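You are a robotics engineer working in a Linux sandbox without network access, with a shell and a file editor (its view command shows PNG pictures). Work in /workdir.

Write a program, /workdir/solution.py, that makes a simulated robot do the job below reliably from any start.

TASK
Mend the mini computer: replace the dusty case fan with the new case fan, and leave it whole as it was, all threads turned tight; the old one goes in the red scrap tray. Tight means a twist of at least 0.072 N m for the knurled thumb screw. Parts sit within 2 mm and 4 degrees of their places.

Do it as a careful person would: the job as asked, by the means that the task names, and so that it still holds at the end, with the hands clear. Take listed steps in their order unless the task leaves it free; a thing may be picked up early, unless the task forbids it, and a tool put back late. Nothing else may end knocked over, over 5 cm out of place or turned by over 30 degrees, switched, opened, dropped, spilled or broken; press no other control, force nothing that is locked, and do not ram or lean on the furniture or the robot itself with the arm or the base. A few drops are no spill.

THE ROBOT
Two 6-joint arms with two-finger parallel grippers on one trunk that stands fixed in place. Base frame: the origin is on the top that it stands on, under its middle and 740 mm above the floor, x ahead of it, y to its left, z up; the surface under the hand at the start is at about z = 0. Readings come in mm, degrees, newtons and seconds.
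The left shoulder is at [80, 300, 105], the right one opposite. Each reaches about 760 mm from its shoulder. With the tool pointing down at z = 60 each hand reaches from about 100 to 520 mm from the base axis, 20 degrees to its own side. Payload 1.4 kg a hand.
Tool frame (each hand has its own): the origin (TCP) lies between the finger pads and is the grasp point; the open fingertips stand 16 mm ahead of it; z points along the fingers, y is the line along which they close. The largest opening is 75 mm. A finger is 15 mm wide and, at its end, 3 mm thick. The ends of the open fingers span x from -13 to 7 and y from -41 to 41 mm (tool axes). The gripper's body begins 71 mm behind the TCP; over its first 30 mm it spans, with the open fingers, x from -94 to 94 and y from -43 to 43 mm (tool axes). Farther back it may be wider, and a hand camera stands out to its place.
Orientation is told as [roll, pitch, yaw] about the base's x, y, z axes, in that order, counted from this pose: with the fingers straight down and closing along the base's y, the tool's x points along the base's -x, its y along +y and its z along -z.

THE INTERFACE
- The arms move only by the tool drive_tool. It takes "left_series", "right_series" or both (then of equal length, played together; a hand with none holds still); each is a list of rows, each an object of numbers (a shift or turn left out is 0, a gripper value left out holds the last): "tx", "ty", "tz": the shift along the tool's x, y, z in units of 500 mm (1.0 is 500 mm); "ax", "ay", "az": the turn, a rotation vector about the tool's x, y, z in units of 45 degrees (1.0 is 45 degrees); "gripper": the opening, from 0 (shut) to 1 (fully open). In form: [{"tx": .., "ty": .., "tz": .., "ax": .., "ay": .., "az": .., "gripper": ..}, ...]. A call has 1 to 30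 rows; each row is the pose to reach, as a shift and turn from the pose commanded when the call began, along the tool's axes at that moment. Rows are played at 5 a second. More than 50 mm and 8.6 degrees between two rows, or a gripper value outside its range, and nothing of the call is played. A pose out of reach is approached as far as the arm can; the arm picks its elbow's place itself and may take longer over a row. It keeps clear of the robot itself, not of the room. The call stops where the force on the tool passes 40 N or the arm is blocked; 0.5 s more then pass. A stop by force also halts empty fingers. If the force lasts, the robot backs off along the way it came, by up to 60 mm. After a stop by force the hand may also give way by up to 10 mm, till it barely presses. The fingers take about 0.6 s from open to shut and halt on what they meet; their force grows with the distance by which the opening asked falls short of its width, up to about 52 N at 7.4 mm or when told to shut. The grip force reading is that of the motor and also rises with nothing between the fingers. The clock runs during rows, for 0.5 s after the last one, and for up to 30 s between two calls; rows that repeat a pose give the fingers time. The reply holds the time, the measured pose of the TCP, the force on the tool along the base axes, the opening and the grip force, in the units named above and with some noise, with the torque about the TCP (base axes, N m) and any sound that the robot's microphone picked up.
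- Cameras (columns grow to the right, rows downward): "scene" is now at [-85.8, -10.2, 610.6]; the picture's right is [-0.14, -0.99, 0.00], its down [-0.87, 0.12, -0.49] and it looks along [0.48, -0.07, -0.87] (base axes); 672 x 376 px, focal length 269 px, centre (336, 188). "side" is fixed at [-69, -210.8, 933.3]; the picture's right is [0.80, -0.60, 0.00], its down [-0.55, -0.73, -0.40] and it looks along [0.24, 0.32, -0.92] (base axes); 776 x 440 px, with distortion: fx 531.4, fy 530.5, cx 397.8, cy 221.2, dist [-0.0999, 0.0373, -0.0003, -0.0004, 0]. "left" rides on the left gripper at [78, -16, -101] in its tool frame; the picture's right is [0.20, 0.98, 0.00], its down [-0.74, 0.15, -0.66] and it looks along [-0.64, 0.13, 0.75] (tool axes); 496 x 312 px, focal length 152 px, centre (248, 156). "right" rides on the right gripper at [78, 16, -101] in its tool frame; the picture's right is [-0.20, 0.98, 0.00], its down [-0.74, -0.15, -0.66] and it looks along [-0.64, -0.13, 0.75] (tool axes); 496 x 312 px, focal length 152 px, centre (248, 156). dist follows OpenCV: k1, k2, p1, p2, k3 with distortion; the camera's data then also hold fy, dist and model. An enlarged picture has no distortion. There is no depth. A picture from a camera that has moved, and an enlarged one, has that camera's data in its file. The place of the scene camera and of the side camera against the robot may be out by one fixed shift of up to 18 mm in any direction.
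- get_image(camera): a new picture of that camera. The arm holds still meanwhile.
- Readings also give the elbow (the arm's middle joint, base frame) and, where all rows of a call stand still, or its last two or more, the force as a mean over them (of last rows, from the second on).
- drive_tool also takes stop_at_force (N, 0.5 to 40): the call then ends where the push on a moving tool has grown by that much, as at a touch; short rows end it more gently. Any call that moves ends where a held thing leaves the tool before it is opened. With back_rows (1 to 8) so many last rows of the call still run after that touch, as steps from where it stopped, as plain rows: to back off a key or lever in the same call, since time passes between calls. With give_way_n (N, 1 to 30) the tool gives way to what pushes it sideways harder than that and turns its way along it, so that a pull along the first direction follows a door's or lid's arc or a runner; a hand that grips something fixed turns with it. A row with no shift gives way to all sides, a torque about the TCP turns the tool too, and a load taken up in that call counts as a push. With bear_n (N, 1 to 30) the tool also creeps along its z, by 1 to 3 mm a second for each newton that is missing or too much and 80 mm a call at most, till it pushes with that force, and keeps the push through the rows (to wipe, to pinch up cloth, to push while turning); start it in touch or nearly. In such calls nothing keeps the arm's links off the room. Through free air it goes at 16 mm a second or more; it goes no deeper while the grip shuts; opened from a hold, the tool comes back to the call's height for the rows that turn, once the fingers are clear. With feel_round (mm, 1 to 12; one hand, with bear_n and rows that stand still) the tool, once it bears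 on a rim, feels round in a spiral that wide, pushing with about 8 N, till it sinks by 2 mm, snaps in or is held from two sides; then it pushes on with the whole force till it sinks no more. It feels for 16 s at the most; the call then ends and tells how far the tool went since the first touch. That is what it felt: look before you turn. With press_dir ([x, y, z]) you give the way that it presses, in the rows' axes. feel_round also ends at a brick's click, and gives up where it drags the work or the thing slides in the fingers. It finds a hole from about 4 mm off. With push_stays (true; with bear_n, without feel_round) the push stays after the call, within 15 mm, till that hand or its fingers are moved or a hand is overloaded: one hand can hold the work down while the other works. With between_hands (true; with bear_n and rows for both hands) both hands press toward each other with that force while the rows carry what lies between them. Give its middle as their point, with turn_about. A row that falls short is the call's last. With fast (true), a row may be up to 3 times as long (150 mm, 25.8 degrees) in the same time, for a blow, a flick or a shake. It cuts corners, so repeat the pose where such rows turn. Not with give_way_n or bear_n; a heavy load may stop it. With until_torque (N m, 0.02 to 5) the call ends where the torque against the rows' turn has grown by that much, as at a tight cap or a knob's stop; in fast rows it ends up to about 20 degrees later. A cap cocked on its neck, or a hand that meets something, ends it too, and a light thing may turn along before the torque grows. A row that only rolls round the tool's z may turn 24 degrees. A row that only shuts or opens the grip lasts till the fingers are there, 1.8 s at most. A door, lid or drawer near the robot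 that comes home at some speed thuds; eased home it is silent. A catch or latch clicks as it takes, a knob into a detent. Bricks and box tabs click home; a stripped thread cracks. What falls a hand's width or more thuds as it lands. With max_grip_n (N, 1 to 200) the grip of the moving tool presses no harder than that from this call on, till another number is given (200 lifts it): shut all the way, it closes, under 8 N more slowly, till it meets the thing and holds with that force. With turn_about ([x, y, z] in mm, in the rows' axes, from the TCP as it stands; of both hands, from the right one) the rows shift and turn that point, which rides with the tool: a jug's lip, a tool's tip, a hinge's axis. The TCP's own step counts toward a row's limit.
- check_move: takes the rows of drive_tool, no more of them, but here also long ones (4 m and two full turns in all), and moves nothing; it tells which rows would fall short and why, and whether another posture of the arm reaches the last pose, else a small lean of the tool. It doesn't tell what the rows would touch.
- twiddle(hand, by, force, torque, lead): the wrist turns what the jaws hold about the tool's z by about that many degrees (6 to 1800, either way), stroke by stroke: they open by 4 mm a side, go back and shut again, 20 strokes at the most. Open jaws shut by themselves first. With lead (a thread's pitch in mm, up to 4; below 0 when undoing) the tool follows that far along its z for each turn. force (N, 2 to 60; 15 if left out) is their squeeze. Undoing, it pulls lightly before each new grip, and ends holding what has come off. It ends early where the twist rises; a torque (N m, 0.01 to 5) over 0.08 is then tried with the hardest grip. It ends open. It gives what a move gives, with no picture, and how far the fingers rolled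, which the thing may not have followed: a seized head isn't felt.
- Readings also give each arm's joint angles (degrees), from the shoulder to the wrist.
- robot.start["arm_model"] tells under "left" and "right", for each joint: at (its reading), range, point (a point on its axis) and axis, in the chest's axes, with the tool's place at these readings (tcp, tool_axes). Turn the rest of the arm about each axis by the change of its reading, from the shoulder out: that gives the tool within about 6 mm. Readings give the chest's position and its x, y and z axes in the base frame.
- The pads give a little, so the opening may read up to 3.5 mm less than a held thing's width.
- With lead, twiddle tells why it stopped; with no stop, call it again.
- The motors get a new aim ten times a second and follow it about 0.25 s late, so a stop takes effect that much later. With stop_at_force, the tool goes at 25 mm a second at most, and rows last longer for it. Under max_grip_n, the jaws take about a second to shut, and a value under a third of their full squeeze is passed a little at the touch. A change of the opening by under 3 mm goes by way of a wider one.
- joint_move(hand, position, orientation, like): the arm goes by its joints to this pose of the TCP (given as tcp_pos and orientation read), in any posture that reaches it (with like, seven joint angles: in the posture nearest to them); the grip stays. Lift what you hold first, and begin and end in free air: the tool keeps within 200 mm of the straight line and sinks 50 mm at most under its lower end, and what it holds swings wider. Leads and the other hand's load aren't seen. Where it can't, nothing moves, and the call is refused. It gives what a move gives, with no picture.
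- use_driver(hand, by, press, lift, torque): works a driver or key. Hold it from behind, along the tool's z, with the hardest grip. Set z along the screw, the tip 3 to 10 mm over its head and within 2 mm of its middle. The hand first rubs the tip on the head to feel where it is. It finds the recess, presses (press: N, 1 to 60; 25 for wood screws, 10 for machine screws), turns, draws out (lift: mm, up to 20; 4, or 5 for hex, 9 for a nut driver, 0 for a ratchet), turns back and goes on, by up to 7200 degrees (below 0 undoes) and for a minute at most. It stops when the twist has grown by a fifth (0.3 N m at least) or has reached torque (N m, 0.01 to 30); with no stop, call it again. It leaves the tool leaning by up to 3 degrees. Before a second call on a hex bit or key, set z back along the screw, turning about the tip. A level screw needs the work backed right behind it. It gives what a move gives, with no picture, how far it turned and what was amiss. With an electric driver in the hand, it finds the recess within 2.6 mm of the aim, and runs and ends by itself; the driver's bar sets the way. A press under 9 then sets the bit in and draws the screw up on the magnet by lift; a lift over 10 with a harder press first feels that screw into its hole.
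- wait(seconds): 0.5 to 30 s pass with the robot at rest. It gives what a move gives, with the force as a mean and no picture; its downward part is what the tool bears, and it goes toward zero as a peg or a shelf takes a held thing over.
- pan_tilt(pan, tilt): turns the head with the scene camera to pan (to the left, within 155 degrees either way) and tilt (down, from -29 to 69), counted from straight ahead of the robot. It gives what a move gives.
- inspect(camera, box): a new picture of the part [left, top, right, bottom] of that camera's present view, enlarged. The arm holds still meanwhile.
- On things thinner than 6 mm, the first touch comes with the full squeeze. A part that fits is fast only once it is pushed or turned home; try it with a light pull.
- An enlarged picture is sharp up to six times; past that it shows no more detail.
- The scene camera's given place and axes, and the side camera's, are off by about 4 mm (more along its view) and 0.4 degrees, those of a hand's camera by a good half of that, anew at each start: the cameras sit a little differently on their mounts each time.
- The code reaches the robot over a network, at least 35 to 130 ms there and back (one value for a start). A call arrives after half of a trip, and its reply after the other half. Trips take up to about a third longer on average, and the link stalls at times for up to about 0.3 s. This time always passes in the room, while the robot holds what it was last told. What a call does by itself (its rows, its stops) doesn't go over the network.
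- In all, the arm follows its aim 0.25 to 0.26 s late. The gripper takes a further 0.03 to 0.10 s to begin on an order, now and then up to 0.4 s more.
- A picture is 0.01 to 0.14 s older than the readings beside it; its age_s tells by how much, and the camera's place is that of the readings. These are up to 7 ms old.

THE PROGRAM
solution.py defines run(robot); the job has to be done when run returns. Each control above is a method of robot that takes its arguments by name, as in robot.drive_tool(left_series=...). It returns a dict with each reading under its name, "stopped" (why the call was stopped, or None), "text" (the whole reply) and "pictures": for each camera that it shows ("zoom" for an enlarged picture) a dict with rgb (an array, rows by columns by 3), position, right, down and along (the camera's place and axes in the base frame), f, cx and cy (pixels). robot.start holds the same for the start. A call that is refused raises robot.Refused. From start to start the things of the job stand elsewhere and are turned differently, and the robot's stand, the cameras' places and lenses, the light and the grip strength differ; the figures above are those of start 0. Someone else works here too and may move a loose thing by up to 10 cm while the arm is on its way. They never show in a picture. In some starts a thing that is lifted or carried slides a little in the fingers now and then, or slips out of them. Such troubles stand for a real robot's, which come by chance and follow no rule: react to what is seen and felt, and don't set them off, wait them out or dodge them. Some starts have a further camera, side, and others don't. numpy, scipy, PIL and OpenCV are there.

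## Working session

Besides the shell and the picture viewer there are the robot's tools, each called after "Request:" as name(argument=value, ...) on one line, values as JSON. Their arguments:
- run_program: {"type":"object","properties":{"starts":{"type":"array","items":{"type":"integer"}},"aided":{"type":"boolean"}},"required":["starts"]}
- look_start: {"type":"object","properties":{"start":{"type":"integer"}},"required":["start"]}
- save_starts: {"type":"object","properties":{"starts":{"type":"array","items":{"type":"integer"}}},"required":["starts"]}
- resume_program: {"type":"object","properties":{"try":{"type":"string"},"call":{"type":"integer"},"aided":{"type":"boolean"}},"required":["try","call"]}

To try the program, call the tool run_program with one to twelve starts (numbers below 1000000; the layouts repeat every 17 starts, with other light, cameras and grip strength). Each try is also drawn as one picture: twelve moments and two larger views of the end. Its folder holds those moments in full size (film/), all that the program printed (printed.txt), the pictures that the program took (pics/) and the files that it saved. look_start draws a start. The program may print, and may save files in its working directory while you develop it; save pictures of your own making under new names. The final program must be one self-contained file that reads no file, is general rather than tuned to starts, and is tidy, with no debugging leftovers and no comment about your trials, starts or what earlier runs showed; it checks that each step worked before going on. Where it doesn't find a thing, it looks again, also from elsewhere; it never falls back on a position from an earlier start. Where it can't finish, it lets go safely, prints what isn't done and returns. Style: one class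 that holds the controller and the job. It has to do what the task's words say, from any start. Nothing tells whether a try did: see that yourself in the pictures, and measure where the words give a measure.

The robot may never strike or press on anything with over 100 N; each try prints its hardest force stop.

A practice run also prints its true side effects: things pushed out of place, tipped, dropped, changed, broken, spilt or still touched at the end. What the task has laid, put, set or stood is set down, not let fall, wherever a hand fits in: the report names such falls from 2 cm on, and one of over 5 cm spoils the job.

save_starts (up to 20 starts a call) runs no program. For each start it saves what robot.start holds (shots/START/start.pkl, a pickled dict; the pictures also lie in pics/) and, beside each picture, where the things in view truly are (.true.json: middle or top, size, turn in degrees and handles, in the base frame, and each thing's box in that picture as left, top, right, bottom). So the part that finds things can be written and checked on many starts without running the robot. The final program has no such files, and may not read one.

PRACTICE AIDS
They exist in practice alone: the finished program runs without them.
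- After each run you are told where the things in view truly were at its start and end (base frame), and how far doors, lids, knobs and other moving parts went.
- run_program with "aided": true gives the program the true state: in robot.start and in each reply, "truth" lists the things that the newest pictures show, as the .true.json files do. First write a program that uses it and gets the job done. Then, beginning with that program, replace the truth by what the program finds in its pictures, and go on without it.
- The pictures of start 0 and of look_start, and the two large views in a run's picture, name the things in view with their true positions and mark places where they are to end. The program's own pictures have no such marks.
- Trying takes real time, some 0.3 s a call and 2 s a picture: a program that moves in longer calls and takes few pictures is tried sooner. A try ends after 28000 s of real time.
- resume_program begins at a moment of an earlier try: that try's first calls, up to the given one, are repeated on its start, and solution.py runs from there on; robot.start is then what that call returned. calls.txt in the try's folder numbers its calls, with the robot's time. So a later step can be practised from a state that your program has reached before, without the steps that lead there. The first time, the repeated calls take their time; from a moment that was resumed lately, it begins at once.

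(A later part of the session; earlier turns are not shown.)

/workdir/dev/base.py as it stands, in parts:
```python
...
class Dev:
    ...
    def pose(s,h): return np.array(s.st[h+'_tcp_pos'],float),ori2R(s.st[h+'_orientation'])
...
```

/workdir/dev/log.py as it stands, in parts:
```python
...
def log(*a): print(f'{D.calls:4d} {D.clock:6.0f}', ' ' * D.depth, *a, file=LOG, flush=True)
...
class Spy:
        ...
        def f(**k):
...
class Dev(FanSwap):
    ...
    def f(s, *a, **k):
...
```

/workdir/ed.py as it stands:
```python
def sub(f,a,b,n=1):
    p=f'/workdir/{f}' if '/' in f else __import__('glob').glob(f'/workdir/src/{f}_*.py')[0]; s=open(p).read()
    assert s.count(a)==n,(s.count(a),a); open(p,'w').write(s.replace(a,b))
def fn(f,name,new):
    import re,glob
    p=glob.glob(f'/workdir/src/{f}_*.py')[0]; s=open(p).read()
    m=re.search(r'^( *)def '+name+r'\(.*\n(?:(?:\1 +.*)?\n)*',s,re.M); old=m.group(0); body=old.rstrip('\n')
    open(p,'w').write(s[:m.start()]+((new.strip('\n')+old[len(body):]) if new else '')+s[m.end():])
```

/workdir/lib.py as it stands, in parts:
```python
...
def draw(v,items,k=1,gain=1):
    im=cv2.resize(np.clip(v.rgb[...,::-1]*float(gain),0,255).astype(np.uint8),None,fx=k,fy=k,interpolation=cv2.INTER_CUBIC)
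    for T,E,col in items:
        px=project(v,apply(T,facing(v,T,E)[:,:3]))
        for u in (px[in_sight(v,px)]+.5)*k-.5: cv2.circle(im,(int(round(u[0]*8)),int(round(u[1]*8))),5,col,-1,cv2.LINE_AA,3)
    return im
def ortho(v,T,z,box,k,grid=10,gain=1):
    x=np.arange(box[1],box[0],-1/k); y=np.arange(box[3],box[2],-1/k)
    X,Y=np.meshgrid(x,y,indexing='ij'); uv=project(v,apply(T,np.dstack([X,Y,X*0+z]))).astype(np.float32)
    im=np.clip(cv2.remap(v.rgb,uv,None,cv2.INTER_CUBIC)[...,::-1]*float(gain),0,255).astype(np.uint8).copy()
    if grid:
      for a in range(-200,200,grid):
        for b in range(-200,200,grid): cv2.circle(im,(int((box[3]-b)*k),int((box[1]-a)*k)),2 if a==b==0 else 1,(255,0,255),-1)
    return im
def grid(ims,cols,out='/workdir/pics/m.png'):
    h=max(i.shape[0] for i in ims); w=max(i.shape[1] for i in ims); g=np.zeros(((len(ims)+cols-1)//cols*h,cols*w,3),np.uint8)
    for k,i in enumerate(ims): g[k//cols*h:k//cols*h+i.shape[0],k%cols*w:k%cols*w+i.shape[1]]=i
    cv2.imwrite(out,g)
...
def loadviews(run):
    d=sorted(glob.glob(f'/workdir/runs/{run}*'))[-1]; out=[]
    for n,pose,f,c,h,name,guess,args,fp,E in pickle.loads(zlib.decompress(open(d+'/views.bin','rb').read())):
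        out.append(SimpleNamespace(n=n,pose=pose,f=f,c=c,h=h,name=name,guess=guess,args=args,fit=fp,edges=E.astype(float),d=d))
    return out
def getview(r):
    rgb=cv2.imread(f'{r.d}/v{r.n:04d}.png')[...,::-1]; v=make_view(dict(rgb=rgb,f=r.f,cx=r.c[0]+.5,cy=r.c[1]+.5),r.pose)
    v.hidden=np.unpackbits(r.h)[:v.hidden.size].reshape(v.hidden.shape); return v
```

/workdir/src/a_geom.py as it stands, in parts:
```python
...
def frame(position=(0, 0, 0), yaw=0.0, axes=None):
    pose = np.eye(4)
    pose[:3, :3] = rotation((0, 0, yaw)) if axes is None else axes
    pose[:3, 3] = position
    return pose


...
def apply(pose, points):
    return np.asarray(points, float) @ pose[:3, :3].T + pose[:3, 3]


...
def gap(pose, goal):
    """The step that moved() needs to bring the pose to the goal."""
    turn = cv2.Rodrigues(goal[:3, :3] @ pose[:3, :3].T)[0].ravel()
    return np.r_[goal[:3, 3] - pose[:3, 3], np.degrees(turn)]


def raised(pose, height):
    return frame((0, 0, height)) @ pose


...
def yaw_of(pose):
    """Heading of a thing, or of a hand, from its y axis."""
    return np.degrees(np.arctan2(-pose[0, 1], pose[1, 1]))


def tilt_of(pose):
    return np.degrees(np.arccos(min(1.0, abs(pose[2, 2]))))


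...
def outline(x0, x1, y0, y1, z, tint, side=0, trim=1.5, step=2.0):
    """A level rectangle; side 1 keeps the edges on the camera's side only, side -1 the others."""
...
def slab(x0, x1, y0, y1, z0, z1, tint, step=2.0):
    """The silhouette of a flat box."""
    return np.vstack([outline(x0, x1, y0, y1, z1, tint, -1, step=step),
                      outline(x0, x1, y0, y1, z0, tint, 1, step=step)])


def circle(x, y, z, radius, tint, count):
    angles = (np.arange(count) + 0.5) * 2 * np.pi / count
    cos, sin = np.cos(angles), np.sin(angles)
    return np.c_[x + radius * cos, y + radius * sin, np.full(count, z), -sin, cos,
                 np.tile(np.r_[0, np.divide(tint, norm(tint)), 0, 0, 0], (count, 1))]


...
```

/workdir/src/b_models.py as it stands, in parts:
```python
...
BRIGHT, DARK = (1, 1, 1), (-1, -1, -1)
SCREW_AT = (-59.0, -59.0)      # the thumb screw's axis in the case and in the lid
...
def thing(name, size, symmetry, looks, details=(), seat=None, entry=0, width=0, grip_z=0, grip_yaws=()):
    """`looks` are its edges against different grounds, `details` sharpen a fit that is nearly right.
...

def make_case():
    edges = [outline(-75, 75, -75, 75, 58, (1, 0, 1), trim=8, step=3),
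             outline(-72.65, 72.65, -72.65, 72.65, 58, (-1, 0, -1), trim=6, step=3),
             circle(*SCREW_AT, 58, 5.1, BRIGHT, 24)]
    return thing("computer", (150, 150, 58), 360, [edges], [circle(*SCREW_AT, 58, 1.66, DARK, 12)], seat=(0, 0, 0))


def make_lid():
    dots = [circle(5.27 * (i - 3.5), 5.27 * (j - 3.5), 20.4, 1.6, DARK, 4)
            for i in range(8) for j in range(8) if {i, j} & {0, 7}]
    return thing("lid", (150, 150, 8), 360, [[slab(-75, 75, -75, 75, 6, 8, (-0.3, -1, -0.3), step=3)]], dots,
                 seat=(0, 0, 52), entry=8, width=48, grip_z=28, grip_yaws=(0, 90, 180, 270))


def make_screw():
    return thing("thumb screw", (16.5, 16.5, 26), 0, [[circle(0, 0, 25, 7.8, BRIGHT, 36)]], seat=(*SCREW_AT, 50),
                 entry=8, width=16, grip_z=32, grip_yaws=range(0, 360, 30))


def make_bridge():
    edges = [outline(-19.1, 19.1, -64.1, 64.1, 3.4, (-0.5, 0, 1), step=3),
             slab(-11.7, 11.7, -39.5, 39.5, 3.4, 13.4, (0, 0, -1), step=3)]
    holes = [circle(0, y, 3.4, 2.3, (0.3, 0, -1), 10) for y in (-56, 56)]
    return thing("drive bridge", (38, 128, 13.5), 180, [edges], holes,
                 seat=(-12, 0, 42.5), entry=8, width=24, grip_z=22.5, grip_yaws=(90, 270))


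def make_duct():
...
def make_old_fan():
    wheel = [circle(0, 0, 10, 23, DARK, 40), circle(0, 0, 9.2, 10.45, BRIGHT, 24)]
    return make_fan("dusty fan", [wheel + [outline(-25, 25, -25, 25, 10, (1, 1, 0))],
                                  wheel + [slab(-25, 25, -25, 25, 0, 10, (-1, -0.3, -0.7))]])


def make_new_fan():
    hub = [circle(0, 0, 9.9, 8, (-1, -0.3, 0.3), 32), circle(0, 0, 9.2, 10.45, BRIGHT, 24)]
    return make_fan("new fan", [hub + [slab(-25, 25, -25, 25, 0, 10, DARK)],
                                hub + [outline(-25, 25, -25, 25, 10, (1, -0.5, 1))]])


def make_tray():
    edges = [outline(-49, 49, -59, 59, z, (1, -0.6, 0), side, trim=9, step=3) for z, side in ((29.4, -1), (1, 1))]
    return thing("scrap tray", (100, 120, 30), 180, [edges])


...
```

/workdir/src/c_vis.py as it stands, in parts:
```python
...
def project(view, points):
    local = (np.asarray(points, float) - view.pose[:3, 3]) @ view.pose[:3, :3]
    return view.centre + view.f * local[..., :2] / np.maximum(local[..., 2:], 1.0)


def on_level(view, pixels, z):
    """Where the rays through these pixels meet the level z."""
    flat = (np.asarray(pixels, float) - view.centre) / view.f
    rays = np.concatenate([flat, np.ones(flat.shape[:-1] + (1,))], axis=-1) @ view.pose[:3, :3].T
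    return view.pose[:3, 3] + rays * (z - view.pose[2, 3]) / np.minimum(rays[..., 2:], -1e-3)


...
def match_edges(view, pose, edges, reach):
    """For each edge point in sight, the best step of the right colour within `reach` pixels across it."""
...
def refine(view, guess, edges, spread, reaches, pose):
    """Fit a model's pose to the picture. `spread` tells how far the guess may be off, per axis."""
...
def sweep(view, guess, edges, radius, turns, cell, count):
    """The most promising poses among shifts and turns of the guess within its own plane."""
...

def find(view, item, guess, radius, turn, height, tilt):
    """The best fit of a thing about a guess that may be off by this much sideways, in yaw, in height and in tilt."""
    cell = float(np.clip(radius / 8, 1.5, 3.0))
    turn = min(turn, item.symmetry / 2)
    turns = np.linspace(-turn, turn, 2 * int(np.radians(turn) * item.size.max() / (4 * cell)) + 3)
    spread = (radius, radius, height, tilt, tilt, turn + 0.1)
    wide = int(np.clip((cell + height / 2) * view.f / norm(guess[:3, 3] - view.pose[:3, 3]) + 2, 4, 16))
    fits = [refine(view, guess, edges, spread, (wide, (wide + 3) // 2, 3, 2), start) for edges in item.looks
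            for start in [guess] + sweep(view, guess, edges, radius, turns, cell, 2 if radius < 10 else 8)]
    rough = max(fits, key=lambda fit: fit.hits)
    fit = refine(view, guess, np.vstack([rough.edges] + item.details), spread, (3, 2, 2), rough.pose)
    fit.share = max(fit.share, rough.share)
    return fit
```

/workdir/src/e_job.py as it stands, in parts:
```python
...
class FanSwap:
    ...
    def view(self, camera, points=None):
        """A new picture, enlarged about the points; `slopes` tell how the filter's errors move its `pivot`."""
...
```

View /workdir/pics/m.png

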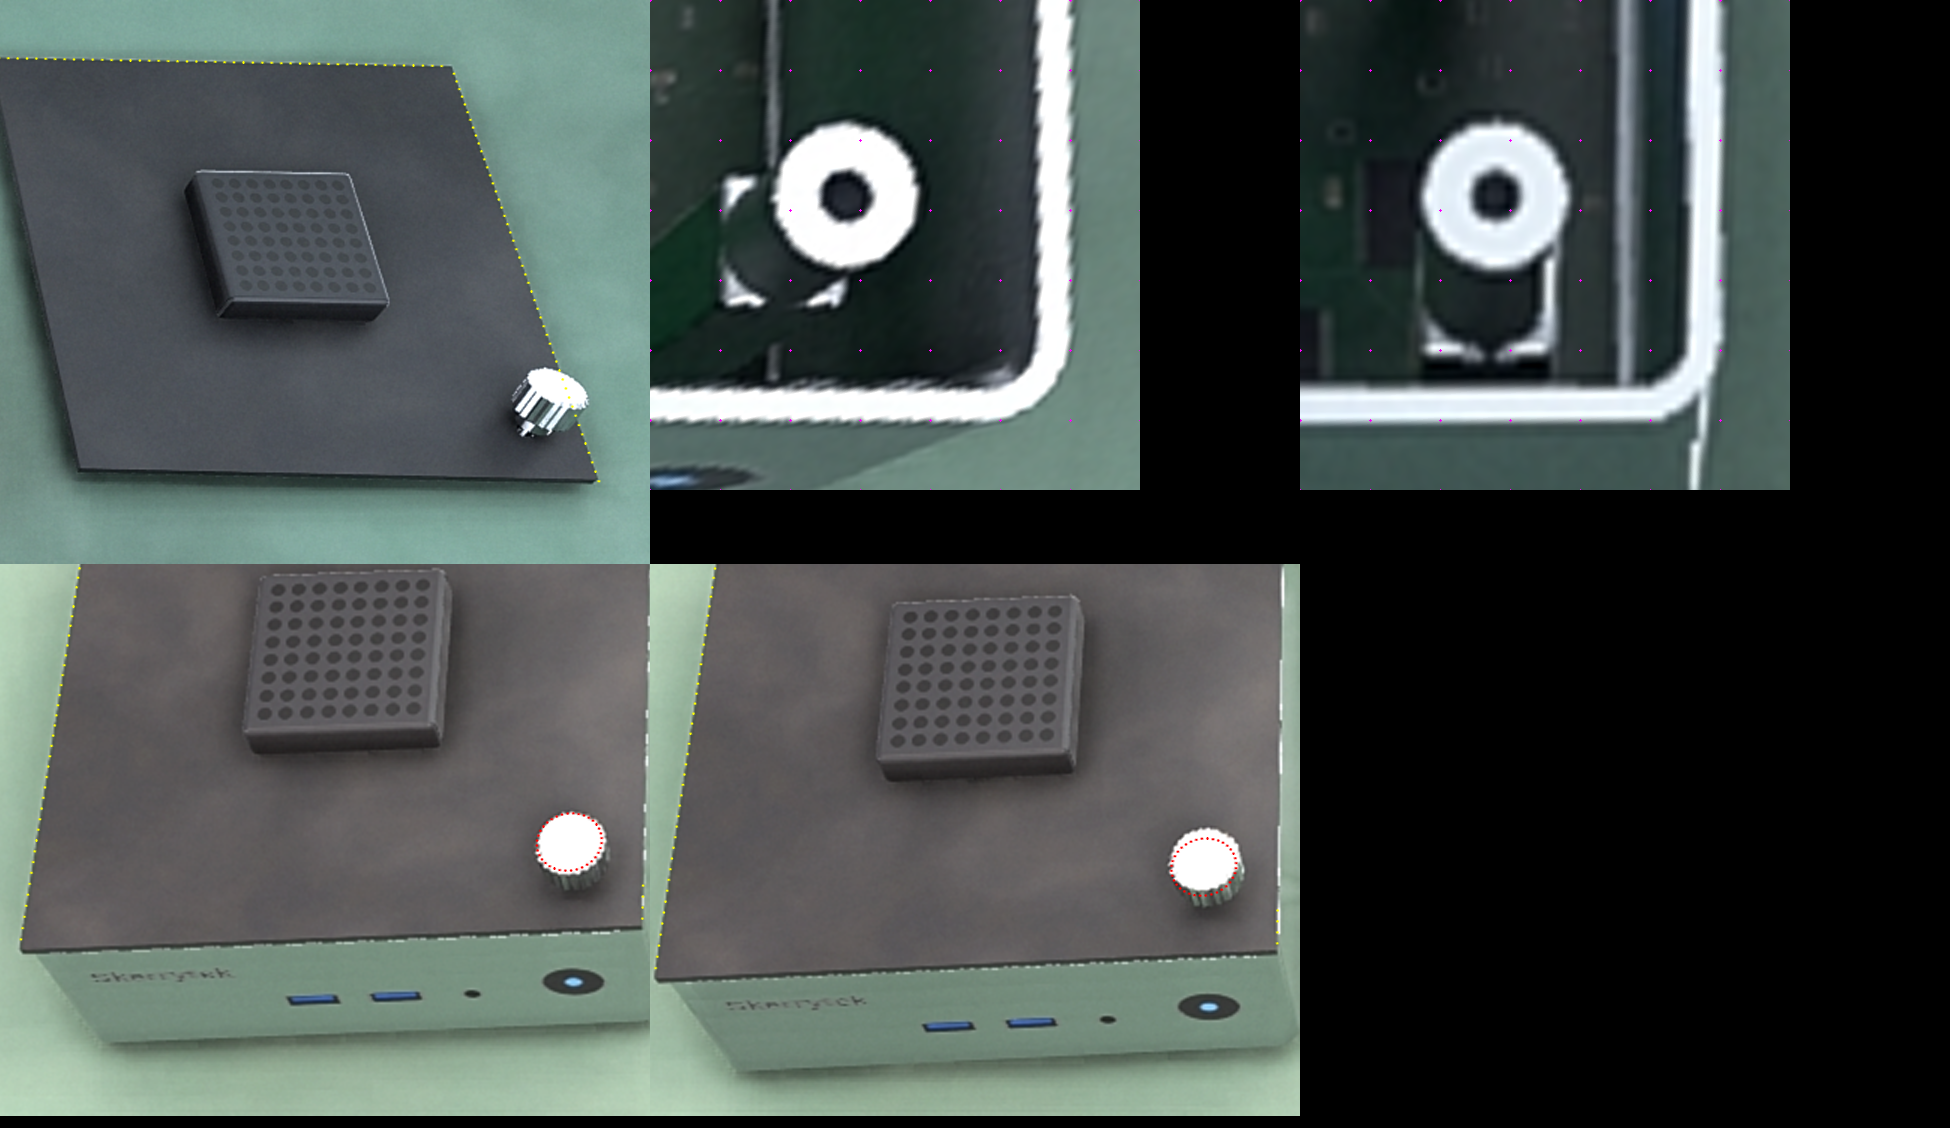

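```bash
cd /workdir && ls runs/019_start7/pics | sed -n '30,34p'; cat runs/019_start7/pics/047*.json | tr -d ' \n' | cut -c1-400; echo; cat runs/019_start7/pics/000_scene.json | tr -d ' \n' | cut -c1-400; echo; cat > t1.py <<'EOF'
from lib import *
import collections
lid=make_lid()
dots=np.vstack([circle(5.27*(i-3.5),5.27*(j-3.5),20.4,1.6,DARK,6) for i in range(8) for j in range(8)])
for run,ns in (('019_start3',(47,386,421)),('019_start7',(47,))):
  R=loadviews(run)
  for r in R:
    if r.n in ns and r.name=='lid':
        v=getview(r); P=r.fit; print(run,r.n,P[:3,3],'cam',v.pose[:3,3])
        for nm,E in [(f'z{z}{s}',outline(-75,75,-75,75,z,(-.3,-1,-.3),sd,step=3)[k*49:(k+1)*49]) for z,sd in ((8,-1),(6,1)) for k,s in enumerate(('-y','+x','+y','-x'))]+[('dots',dots)]:
            pl,px,ac,st=match_edges(v,P,E,3)
            if len(pl): m=((project(v,apply(P,pl))-px)*ac).sum(1); print('  ',nm,np.median(m).round(2),m.std().round(2),st.mean().round(2),end=';')
        print()
S=collections.defaultdict(list)
for l in open('runs/019_start3/log.txt'):
    w=l.split()
    if len(w)>3 and w[2]=='fit' and int(w[0])<381: i=w.index('share'); S[(w[4]=='scene',' '.join(w[5:i-1]))].append(float(w[i+1]))
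for k,v in S.items(): print(k,len(v),np.percentile(v,[0,10,50,100]))
EOF
python3 t1.py; ./L 019_start3 213 381 | grep "misfit\|feel\|RAISED\|!!\|STEP\|plan" | cut -c1-110 | awk '{printf "%s | ", $0} /STEP/{print ""}' | sed 's/ [0-9]* [0-9]* misfit ->//g; s/[0-9]* [0-9]* feel -> False |//g'
```

```text
030_zoom.png
033_zoom.json
033_zoom.png
036_zoom.json
036_zoom.png

{"position":[-83.6,-3.8,612.0],"right":[-0.0493,-0.9988,0.0],"down":[-0.8637,0.0426,-0.5022],"along":[0.5016,-0.0248,-0.8647],"f":253.3,"cx":336.0,"cy":188.0,"age_s":0.046}

019_start3 47 [265.88  34.34  52.06] cam [-88.11  -0.26 607.71]
   z8-y -0.03 0.52 0.98;   z8+x 0.06 1.74 0.77;   z8+y -0.0 0.08 1.0;   z6-x 0.09 0.34 1.0;   dots 0.02 0.14 1.0;
019_start3 386 [ 278.86 -334.87   11.79] cam [-88.88  -1.6  605.8 ]
   z8-y 0.05 0.94 0.9;   z8+x 0.0 0.12 1.0;   z6+y 0.29 1.2 0.97;   z6-x 0.02 0.57 1.0;   dots 1.84 2.64 0.64;
019_start3 421 [ 280.7  -331.73   11.99] cam [-88.94  -1.67 605.73]
   z8-y 0.03 0.77 0.92;   z8+x 0.02 0.11 1.0;   z6+y 0.11 1.17 1.0;   z6-x 0.02 0.28 0.99;   dots 1.81 2.66 0.63;
019_start7 47 [261.77 136.41  51.88] cam [-83.69  -3.76 614.84]
   z8+x -0.03 0.16 1.0;   z8+y -0.02 0.05 1.0;   z6-y -0.13 0.29 1.0;   z6-x 0.13 0.18 1.0;   dots -0.01 0.14 1.0;
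(True, 'lid') 7 [0.6  0.79 0.91 0.93]
(True, 'thumb screw') 4 [0.07 0.12 0.28 0.69]
(True, 'scrap tray') 12 [0.49 0.98 0.99 0.99]
(True, 'new fan') 4 [0.61 0.67 0.9  0.99]
(False, 'lid') 28 [0.9  0.93 0.98 0.99]
(True, 'computer') 6 [0.93 0.94 0.94 0.95]
(True, 'drive bridge') 2 [0.69 0.71 0.81 0.93]
(False, 'drive bridge') 14 [0.85 0.86 0.92 0.95]
(True, 'air duct') 2 [0.93 0.94 0.96 0.98]
(False, 'air duct') 21 [0.8  0.91 0.97 0.98]
(True, 'dusty fan') 1 [0.94 0.94 0.94 0.94]
(False, 'dusty fan') 5 [0.74 0.75 0.88 0.92]
(False, 'scrap tray') 1 [0.83 0.83 0.83 0.83]
(False, 'new fan') 13 [0.86 0.86 0.92 0.99]
(False, 'computer') 24 [0.86 0.86 0.94 0.98]
 213 504 STEP 5 put the dusty fan in the scrap tray | 
 221 514 plan -> [right,(0.0,0.0,19.5 y-0.0 t0.0),(240.4,-163.1,4.0 y90.2 t0.0)] |    227 530 feel miss [-1. -0.5 -1.8 -0.2 0. 0.2] |    229 536 feel miss [-0.6 -0.9 -0.5 0.1 -0.1 0.] |  237 552 . r 15 {'stop_at_force': 4} [244.2,-174.0,22.1] F [-2.2,-2.9,-0.7] Tz 0.01 o 49.3 !! stopped in row 1 |  237 552 feel -> True |  237 552 feel miss [-0.6 0.2 5.8 -0.3 0.1 0.2] |  241 557 STEP 6 fit the new fan | 
 249 567 plan -> [left,(0.0,0.0,19.5 y-0.0 t0.0),(243.9,47.4,20.4 y0.6 t0.1)] |    257 584 feel miss [-1.6 0.7 -1.8 0.1 0.1 -0.2] |    259 590 feel miss [-0.6 -0.5 0.4 -0.1 0.1 -0.1] |  [3.40,68.87,0.60] |  [0.33,25.01,0.40] |  [1.67,18.13,0.17] |  [0.66,18.52,0.09] |  [1.88,21.83,0.30] |  [0.92,21.17,0.05] |  [0.40,20.84,0.05] |  283 615 . l 19 {'stop_at_force': 7} [238.6,38.6,40.7] F [-2.1,2.2,0.9] Tz -0.02 o 49.3 !! stopped in row 16 ( |  283 615 feel -> True |  283 615 feel miss [-1.1 -0.5 2.1 0. -0. 0.2] |  [0.96,0.46,0.18] |  [0.96,0.46,0.18] |  [0.55,-0.02,0.20] |  290 621 STEP 7 fit the air duct | 
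 297 628 plan -> [left,(0.0,0.0,19.5 y-0.0 t0.0),(274.0,47.8,30.3 y0.6 t0.1)] |    306 648 feel miss [1.6 -1.2 1.3 0.1 -0.1 0.1] |    308 653 feel miss [0.8 -0.4 0.5 -0. -0.1 0.] |  [2.84,54.76,0.28] |  [1.22,14.63,0.30] |  [1.63,11.70,0.27] |  [0.69,9.70,0.08] |  [1.33,11.86,0.40] |  [1.95,9.83,0.28] |  [0.89,10.39,0.15] |  [0.17,10.20,0.17] |  335 680 . l 12 {'stop_at_force': 7} [271.9,40.6,54.2] F [-0.8,0.4,0.9] Tz 0.0 o 53.5 !! stopped in row 11 (le |  335 680 feel -> True |  335 680 feel miss [-0.6 0.2 1.7 0.1 0. -0.] |  [0.30,-0.06,0.22] |  [0.30,-0.06,0.22] |  [0.09,0.10,0.57] |  342 686 STEP 8 fit the drive bridge | 
 349 693 plan -> [left,(0.0,0.0,22.5 y-90.0 t0.0),(253.8,35.7,42.9 y0.6 t0.1)] |    360 716 feel miss [-0.1 0.6 -0.5 -0. -0.1 0.1] |    362 720 feel miss [0.1 -0.2 -1.6 -0.3 0.1 -0.2] |  [0.45,36.89,1.22] |  [1.03,16.53,0.30] |  [0.27,11.54,0.03] |  374 734 . l 13 {'stop_at_force': 7} [250.3,29.1,69.6] F [-2.7,3.6,-0.3] Tz -0.02 o 23.4 !! stopped in row 10  |  374 734 feel -> True |  374 734 feel miss [-0.2 0.2 1.9 -0.2 -0.2 0.2] |  [0.34,0.79,0.46] |  [0.34,0.79,0.46] |  [0.53,0.00,0.18] |  381 740 STEP 9 fit the lid | cat: 'runs/019_start7/pics/047*.json': No such file or directory
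```

```bash
cd /workdir && cat > t1.py <<'EOF'
from lib import *
lid=make_lid(); sc=make_screw()
dots=np.vstack([circle(5.27*(i-3.5),5.27*(j-3.5),20.4,1.6,DARK,6) for i in range(8) for j in range(8)])
R=loadviews('019_start3'); r=[r for r in R if r.n==386][0]; v=getview(r); E=np.vstack([dots,outline(-75,75,-75,75,8,(-.3,-1,-.3),-1,step=3)])
for z in (0,6,12):
    c=v.pose[:3,3]; p=r.fit[:3,3]; G=frame(c+(p-c)*(c[2]-z)/(c[2]-p[2])+(1,-1,0),yaw_of(r.fit)); f=refine(v,G,E,(5,5,9,1,1,1),(5,3,2,2),G); print(f.pose[:3,3],f.share)
ims=[]
for run in ('018','019_start3','019_start7'):
  for r in loadviews(run):
    if r.name=='lid' and r.f>900 and abs(r.fit[2,3]-52)<3 and r.n<500:
        v=getview(r); seat=r.fit@inv(lid.seat)@sc.seat; out=[]
        for rad in (7.8,8.1,8.3):
            E=circle(0,0,26,rad,BRIGHT,48); f=max((refine(v,seat,E,(0.01,0.5,9,.01,.01,.01),(6,5,5),raised(seat,z)) for z in range(0,10,2)),key=lambda f:f.hits); out+=[*gap(seat,f.pose)[1:3],f.share]
        print(run,r.n,np.array(out))
        if len(ims)<40 and r.n<140: ims.append(ortho(v,seat,26,(-14,14,-12,12),8,0)); cv2.circle(ims[-1],(96,112),64,(0,0,255))
grid(ims,7)
EOF
python3 t1.py
```

```text
[ 288.03 -343.09   -0.06] 0.9777559709041004
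[ 287.84 -342.92    0.22] 0.977607146630474
[ 287.63 -342.72    0.53] 0.9773302134814912
018 54 [-0.4  -1.96  0.67 -0.31 -2.24  0.9  -0.28 -2.25  0.92]
018 72 [-0.35 -1.65  0.68 -0.28 -1.86  0.92 -0.26 -1.87  0.93]
018 89 [-0.4  -1.2   0.66 -0.31 -1.43  0.89 -0.29 -1.51  0.92]
018 107 [-0.35 -0.99  0.68 -0.27 -1.17  0.92 -0.25 -1.18  0.92]
018 125 [-0.31 -0.81  0.7  -0.25 -0.91  0.93 -0.22 -0.92  0.92]
018 150 [-0.34  0.03  0.67 -0.27 -0.09  0.91 -0.24 -0.11  0.92]
019_start3 47 [-0.36 -1.93  0.71 -0.28 -2.2   0.9  -0.25 -2.21  0.91]
019_start3 129 [-0.13  2.6   0.68 -0.06  2.53  0.93 -0.04  2.51  0.93]
019_start3 132 [-0.18  2.66  0.68 -0.1   2.55  0.93 -0.09  2.55  0.93]
019_start7 17 [ 0.16  8.32  0.06 -0.2  15.01  0.15  0.18 14.86  0.1 ]
019_start7 19 [-0.32 -2.03  0.61 -0.19 -2.16  0.9  -0.16 -2.18  0.94]
019_start7 47 [-0.3  -2.    0.67 -0.26 -2.05  0.92 -0.22 -2.11  0.96]
019_start7 131 [-0.68  2.78  0.67 -0.71  2.78  0.92 -0.71  2.75  0.96]
019_start7 172 [-0.55  2.44  0.62 -0.59  2.45  0.9  -0.61  2.42  0.95]
019_start7 219 [-0.5   2.39  0.66 -0.46  2.34  0.91 -0.45  2.32  0.95]
019_start7 267 [-0.81  2.78  0.63 -0.81  2.78  0.89 -0.79  2.75  0.94]
019_start7 309 [-0.47  3.06  0.64 -0.49  3.04  0.91 -0.49  3.03  0.95]
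019_start7 347 [-0.61  2.57  0.65 -0.61  2.54  0.9  -0.62  2.53  0.95]
019_start7 388 [-0.61  2.86  0.68 -0.59  2.83  0.94 -0.58  2.81  0.95]
019_start7 427 [-0.73  2.66  0.67 -0.72  2.65  0.93 -0.71  2.63  0.96]
019_start7 471 [-0.58  2.68  0.65 -0.43  2.55  0.89 -0.43  2.53  0.94]
```

View /workdir/pics/m.png

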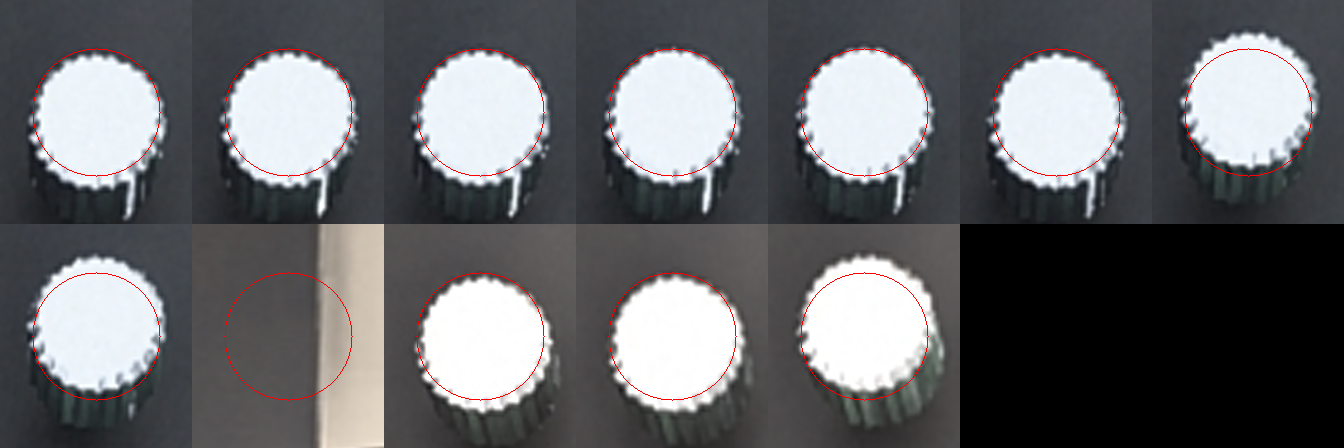

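```bash
cd /workdir && python3 - <<'EOF'
from ed import *
fn('c','find','''
def find(view, item, guess, radius, turn, height, tilt):
    """The best fit of a thing about a guess that may be off by this much sideways, in yaw, in height and in tilt."""
    cell = float(np.clip(radius / 8, 1.5, 3.0))
    turn = min(turn, item.symmetry / 2)
    turns = np.linspace(-turn, turn, 2 * int(np.radians(turn) * item.size.max() / (4 * cell)) + 3)
    spread = (radius, radius, height, tilt, tilt, turn + 0.1)
    wide = int(np.clip((cell + height / 2) * view.f / norm(guess[:3, 3] - view.pose[:3, 3]) + 2, 4, 16))
    fits = []
    for edges in item.looks:
        starts = [guess] + [pose for z in (0, -1.5 * height, 1.5 * height)
                            for pose in sweep(view, raised(guess, z), edges, radius, turns, cell, 1 if radius < 10 else 4)]
        roughs = sorted((refine(view, guess, edges, spread, (wide, (wide + 3) // 2, 3, 2), start) for start in starts),
                        key=lambda fit: -fit.hits)
        for rough in roughs[:3] + [refine(view, guess, edges, spread, (2,), guess)]:
            fits.append(refine(view, guess, np.vstack([edges] + item.details), spread, (3, 2, 2), rough.pose))
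            fits[-1].share = (fits[-1].share + rough.share) / 2
    return max(fits, key=lambda fit: fit.hits)
''')
fn('c','on_level','')
fn('b','make_case','''
def make_case():
    edges = [circle(*SCREW_AT, 58, 5.1, BRIGHT, 24)]
    for radius, tint in ((5, (1, 0, 1)), (2.65, (-1, 0, -1))):
        corners = circle(0, 0, 58, radius, tint, 12)
        corners[:, :2] += 70 * np.sign(corners[:, :2])
        edges += [corners, outline(*(70 + radius) * np.array([-1, 1, -1, 1]), 58, tint, trim=radius, step=3)]
    return thing("computer", (150, 150, 58), 360, [edges], [circle(*SCREW_AT, 58, 1.66, DARK, 12)], seat=(0, 0, 0))
''')
sub('b','''    return thing("lid", (150, 150, 8), 360, [[slab(-75, 75, -75, 75, 6, 8, (-0.3, -1, -0.3), step=3)]], dots,''','''    looks = [[slab(-75, 75, -75, 75, underside, 8, (-0.3, -1, -0.3), step=3)] for underside in (6, 1)]
    return thing("lid", (150, 150, 8), 360, looks, dots,''')
sub('b','circle(0, 0, 25, 7.8, BRIGHT, 36)','circle(0, 0, 23.8, 8.2, BRIGHT, 48)')
sub('b','(16.5, 16.5, 26)','(16.5, 16.5, 25)')
EOF
cat > t1.py <<'EOF'
from lib import *
import time
M={t.name:t for t in (make_lid(),make_case(),make_bridge(),make_duct(),make_new_fan(),make_old_fan(),make_tray(),make_screw())}
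for run,sel in (('019_start3',lambda r:r.n in (386,392,394,408,427,429,434,442,445) or r.n>512),('019_start7',lambda r:r.n<30)):
  for r in loadviews(run):
    if sel(r) and r.name=='lid':
        t=time.time(); f=find(getview(r),M[r.name],r.guess,*r.args); print(r.n,'sc' if r.pose[2,3]>500 else 'h',r.args[0],f'{f.share:.2f} {f.hits:.0f}',f.pose[:3,3].round(1),f'{tilt_of(f.pose):.1f} was',r.fit[:3,3].round(1),f'{time.time()-t:.1f}s')
EOF
python3 t1.py; V=1 ./L 019_start3 512 535 | grep -v "learn\|TRUTH" | cut -c1-170 | tail -16
```

```text
386 sc 12 0.63 268 [ 285.  -340.4    4.2] 0.4 was [ 278.9 -334.9   11.8] 0.6s
392 h 12 0.94 260 [ 289.9 -345.7   -2. ] 1.1 was [ 289.7 -343.3    4.5] 0.5s
394 h 6 0.94 254 [ 289.3 -345.    -2.5] 1.3 was [ 289.3 -344.9    2.6] 0.3s
408 h 6 0.53 153 [267.3  34.6  67.6] 0.4 was [268.8  32.8  69. ] 0.2s
427 h 12 0.96 265 [ 292.3 -342.8   -2.3] 1.1 was [ 291.9 -341.4    5.3] 0.4s
429 h 6 0.94 255 [ 291.1 -341.5   -2.7] 1.2 was [ 291.1 -342.2    2.3] 0.2s
434 h 6 0.75 164 [ 292.5 -347.6   75.4] 3.5 was [ 292.5 -347.6   75.4] 0.2s
442 h 6 0.66 175 [265.6  35.3  63. ] 0.2 was [268.8  36.   62.7] 0.2s
445 h 6 0.66 144 [269.   36.5  62.9] 1.1 was [270.7  36.4  63.2] 0.2s
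520 sc 12 0.42 120 [ 306.2 -341.2   -1. ] 1.1 was [ 300.8 -336.1    6.2] 0.5s
521 sc 300 0.80 199 [ 313.3 -339.8    0.5] 0.9 was [ 313.3 -339.7    0.6] 9.6s
521 sc 300 0.79 196 [ 308.6 -336.     7.5] 0.5 was [ 308.6 -335.9    7.6] 8.7s
521 sc 300 0.76 193 [ 287.4 -323.5   29.9] 4.9 was [ 302.3 -330.7   17. ] 10.1s
521 sc 300 0.75 189 [ 283.7 -320.3   35.6] 5.0 was [ 272.1 -316.6   53.6] 8.3s
521 sc 300 0.84 217 [291.9  38.5  12.5] 2.9 was [290.2  38.5  12.7] 8.3s
521 sc 300 0.84 219 [290.   38.3  15.4] 3.3 was [288.4  38.3  15.6] 9.1s
521 sc 300 0.83 214 [286.4  38.1  18.7] 2.1 was [286.4  38.1  18.7] 9.4s
521 sc 300 0.68 175 [260.5  42.2  69.6] 2.4 was [260.5  42.2  69.6] 10.4s
522 sc 10 0.82 206 [277.6  36.9  32.5] 1.1 was [277.6  36.9  32.5] 0.7s
529 h 12 0.73 167 [271.   39.6  40.4] 0.7 was [271.1  35.   39.7] 0.6s
531 h 6 0.65 144 [270.   34.4  42.4] 1.1 was [270.1  33.9  41.5] 0.3s
533 h 6 0.73 151 [267.8  36.4  44.5] 0.9 was [267.9  35.7  42.9] 0.3s
535 h 6 0.76 164 [268.1  36.   44.5] 1.0 was [267.9  36.1  44.6] 0.4s
537 h 6 0.77 160 [267.7  36.2  44.2] 0.9 was [267.7  36.2  44.2] 0.3s
545 sc 12 0.83 209 [277.6  36.9  32.5] 1.1 was [277.6  36.9  32.5] 0.5s
551 h 12 0.84 182 [267.7  37.   44.1] 1.0 was [272.5  33.9  36.4] 0.5s
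553 h 6 0.66 147 [269.9  34.8  42.5] 0.9 was [269.9  32.6  38.8] 0.3s
555 h 6 0.59 139 [269.3  33.6  40.4] 2.8 was [269.2  34.1  41.3] 0.3s
557 h 6 0.61 144 [268.5  35.2  40.4] 2.3 was [268.2  35.3  42.5] 0.3s
559 h 6 0.76 164 [268.2  35.9  44.5] 0.9 was [268.   35.9  44.5] 0.3s
567 sc 12 0.83 208 [277.6  36.9  32.5] 1.1 was [277.6  36.9  32.5] 0.5s
573 h 12 0.83 179 [267.6  36.9  43.8] 1.0 was [271.4  34.6  38.6] 0.5s
575 h 6 0.73 144 [268.   36.3  44.5] 1.0 was [270.9  34.4  40.3] 0.3s
577 h 6 0.65 147 [270.2  35.1  42.5] 0.7 was [270.2  35.1  42.5] 0.3s
579 h 6 0.75 153 [267.7  35.8  44.4] 1.2 was [267.7  35.8  44.4] 0.3s
581 h 6 0.74 153 [267.7  36.1  44.5] 0.9 was [267.7  36.1  44.5] 0.3s
589 sc 12 0.83 213 [277.6  36.9  32.5] 1.1 was [277.6  36.9  32.5] 0.5s
595 h 12 0.81 166 [267.4  36.9  43.7] 1.1 was [271.4  35.   38.9] 0.5s
597 h 6 0.74 148 [267.5  35.8  44.7] 0.9 was [270.3  34.   40.7] 0.3s
599 h 6 0.75 162 [268.2  36.2  44.4] 0.9 was [268.3  35.3  42.6] 0.3s
601 h 6 0.67 142 [269.7  35.9  44. ] 1.5 was [269.5  35.8  44.1] 0.3s
603 h 6 0.61 156 [267.8  36.3  44.4] 0.9 was [267.8  36.3  44.4] 0.3s
16 sc 300 0.53 144 [ 270.  -443.9   55.5] 1.0 was [ 266.1 -439.4   59.8] 8.7s
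16 sc 300 0.85 220 [266.2 139.7  43.8] 1.2 was [262.9 138.7  47. ] 8.7s
17 sc 10 0.98 302 [261.8 137.9  49.4] 0.3 was [261.8 137.9  49.4] 0.8s
19 sc 6 0.98 302 [261.7 137.9  49.5] 0.3 was [261.7 137.9  49.5] 0.4s
25 h 30 0.83 192 [269.3 111.9  58.6] 5.7 was [272.4 111.6  49.4] 0.5s
27 h 12 0.93 225 [261.5 104.4  60.2] 5.9 was [260.4 104.8  56.5] 0.5s
28 h 42 0.81 216 [261.6 104.2  60.2] 5.9 was [261.6 104.2  60.2] 0.6s
 523 925 fit 523 scene thumb screw r9 share 0.30 hits 10/36 (343.9,86.9,29.5 y-179.3 t1.2) d [8. -9.7 0. 0. 0.1 -0.] 0.0s
 523 925 fit 523 scene thumb screw r9 share 0.34 hits 12/36 (230.5,93.4,31.7 y-89.3 t1.1) d [12.6 -1.8 0.1 -0.1 0.1 0.] 0.0s
 526 925 plan -> [left,(0.0,0.0,28.0 y-90.0 t0.0),(265.9,35.7,52.2 y0.6 t0.1)]
 526 925 PICK left lid (0.0,0.0,28.0 y-90.0 t0.0) 
 527 941 . l 2 [136.9,490.5,168.0] F [0.5,0.3,-0.1] Tz 0.03 o 59.1 
 528 947 . l 26 [271.5,31.2,105.1] F [-4.0,5.2,-2.2] Tz -0.05 o 59.1 
 529 947 fit 529 left lid r12 share 0.71 hits 136/504 (271.1,35.0,39.7 y90.8 t0.9) d [-6.5 -1.9 7.1 0.9 -0.9 0.2] 0.1s
 530 949 . l 6 [268.0,28.7,83.5] F [3.6,-2.1,1.9] Tz -0.04 o 59.1 
 530 949 glide miss [-1.3 2.5 -2.8 0.4 0.3 -0.2]
 531 949 fit 531 left lid r6 share 0.76 hits 125/504 (270.1,33.9,41.5 y90.8 t1.2) d [-1. -1.1 1.9 0.2 -0.6 -0.1] 0.1s
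 532 951 . l 5 [266.9,26.2,88.7] F [2.3,-2.3,-1.2] Tz -0.06 o 59.1 
 532 951 glide miss [-0.8 1.2 -0.4 -0.1 -0. -0.1]
 533 951 fit 533 left lid r6 share 0.81 hits 137/504 (267.9,35.7,42.9 y90.7 t0.7) d [-2.1 1.8 1.4 -0.6 0.1 -0.] 0.0s
 534 953 . l 5 [266.5,28.1,90.0] F [4.0,-5.2,1.2] Tz 0.05 o 59.1 
 534 953 glide miss [-0.1 0.1 -0.4 0.2 -0.2 -0.]
 535 953 fit 535 left lid r6 share 0.91 hits 159/504 (267.9,36.1,44.6 y90.7 t0.8) d [0. 0.4 1.7 -0.3 1.2 -0.1] 0.1s
```

```bash
cd /workdir && cat > t1.py <<'EOF'
from lib import *
R=loadviews('019_start3'); r=[r for r in R if r.n==386][0]; v=getview(r)
dots=np.vstack([circle(5.27*(i-3.5),5.27*(j-3.5),20.4,1.6,DARK,6) for i in range(8) for j in range(8)])
E=np.vstack([dots,outline(-75,75,-75,75,8,(-.3,-1,-.3),-1,step=3)]); G=frame((288,-343,0),yaw_of(r.fit)); P=refine(v,G,E,(5,5,9,1,1,1),(5,3,2,2),G).pose
im=draw(v,[(P,outline(-75,75,-75,75,6,DARK,1,step=8),(0,255,255)),(P,outline(-75,75,-75,75,8,DARK,0,step=7),(0,0,255))],3,1.5)
grid([im[500:1050,350:1250],draw(getview([r for r in R if r.n==520][0]),[],1.4)],2)
EOF
python3 t1.py
```

```text
(no output)
```

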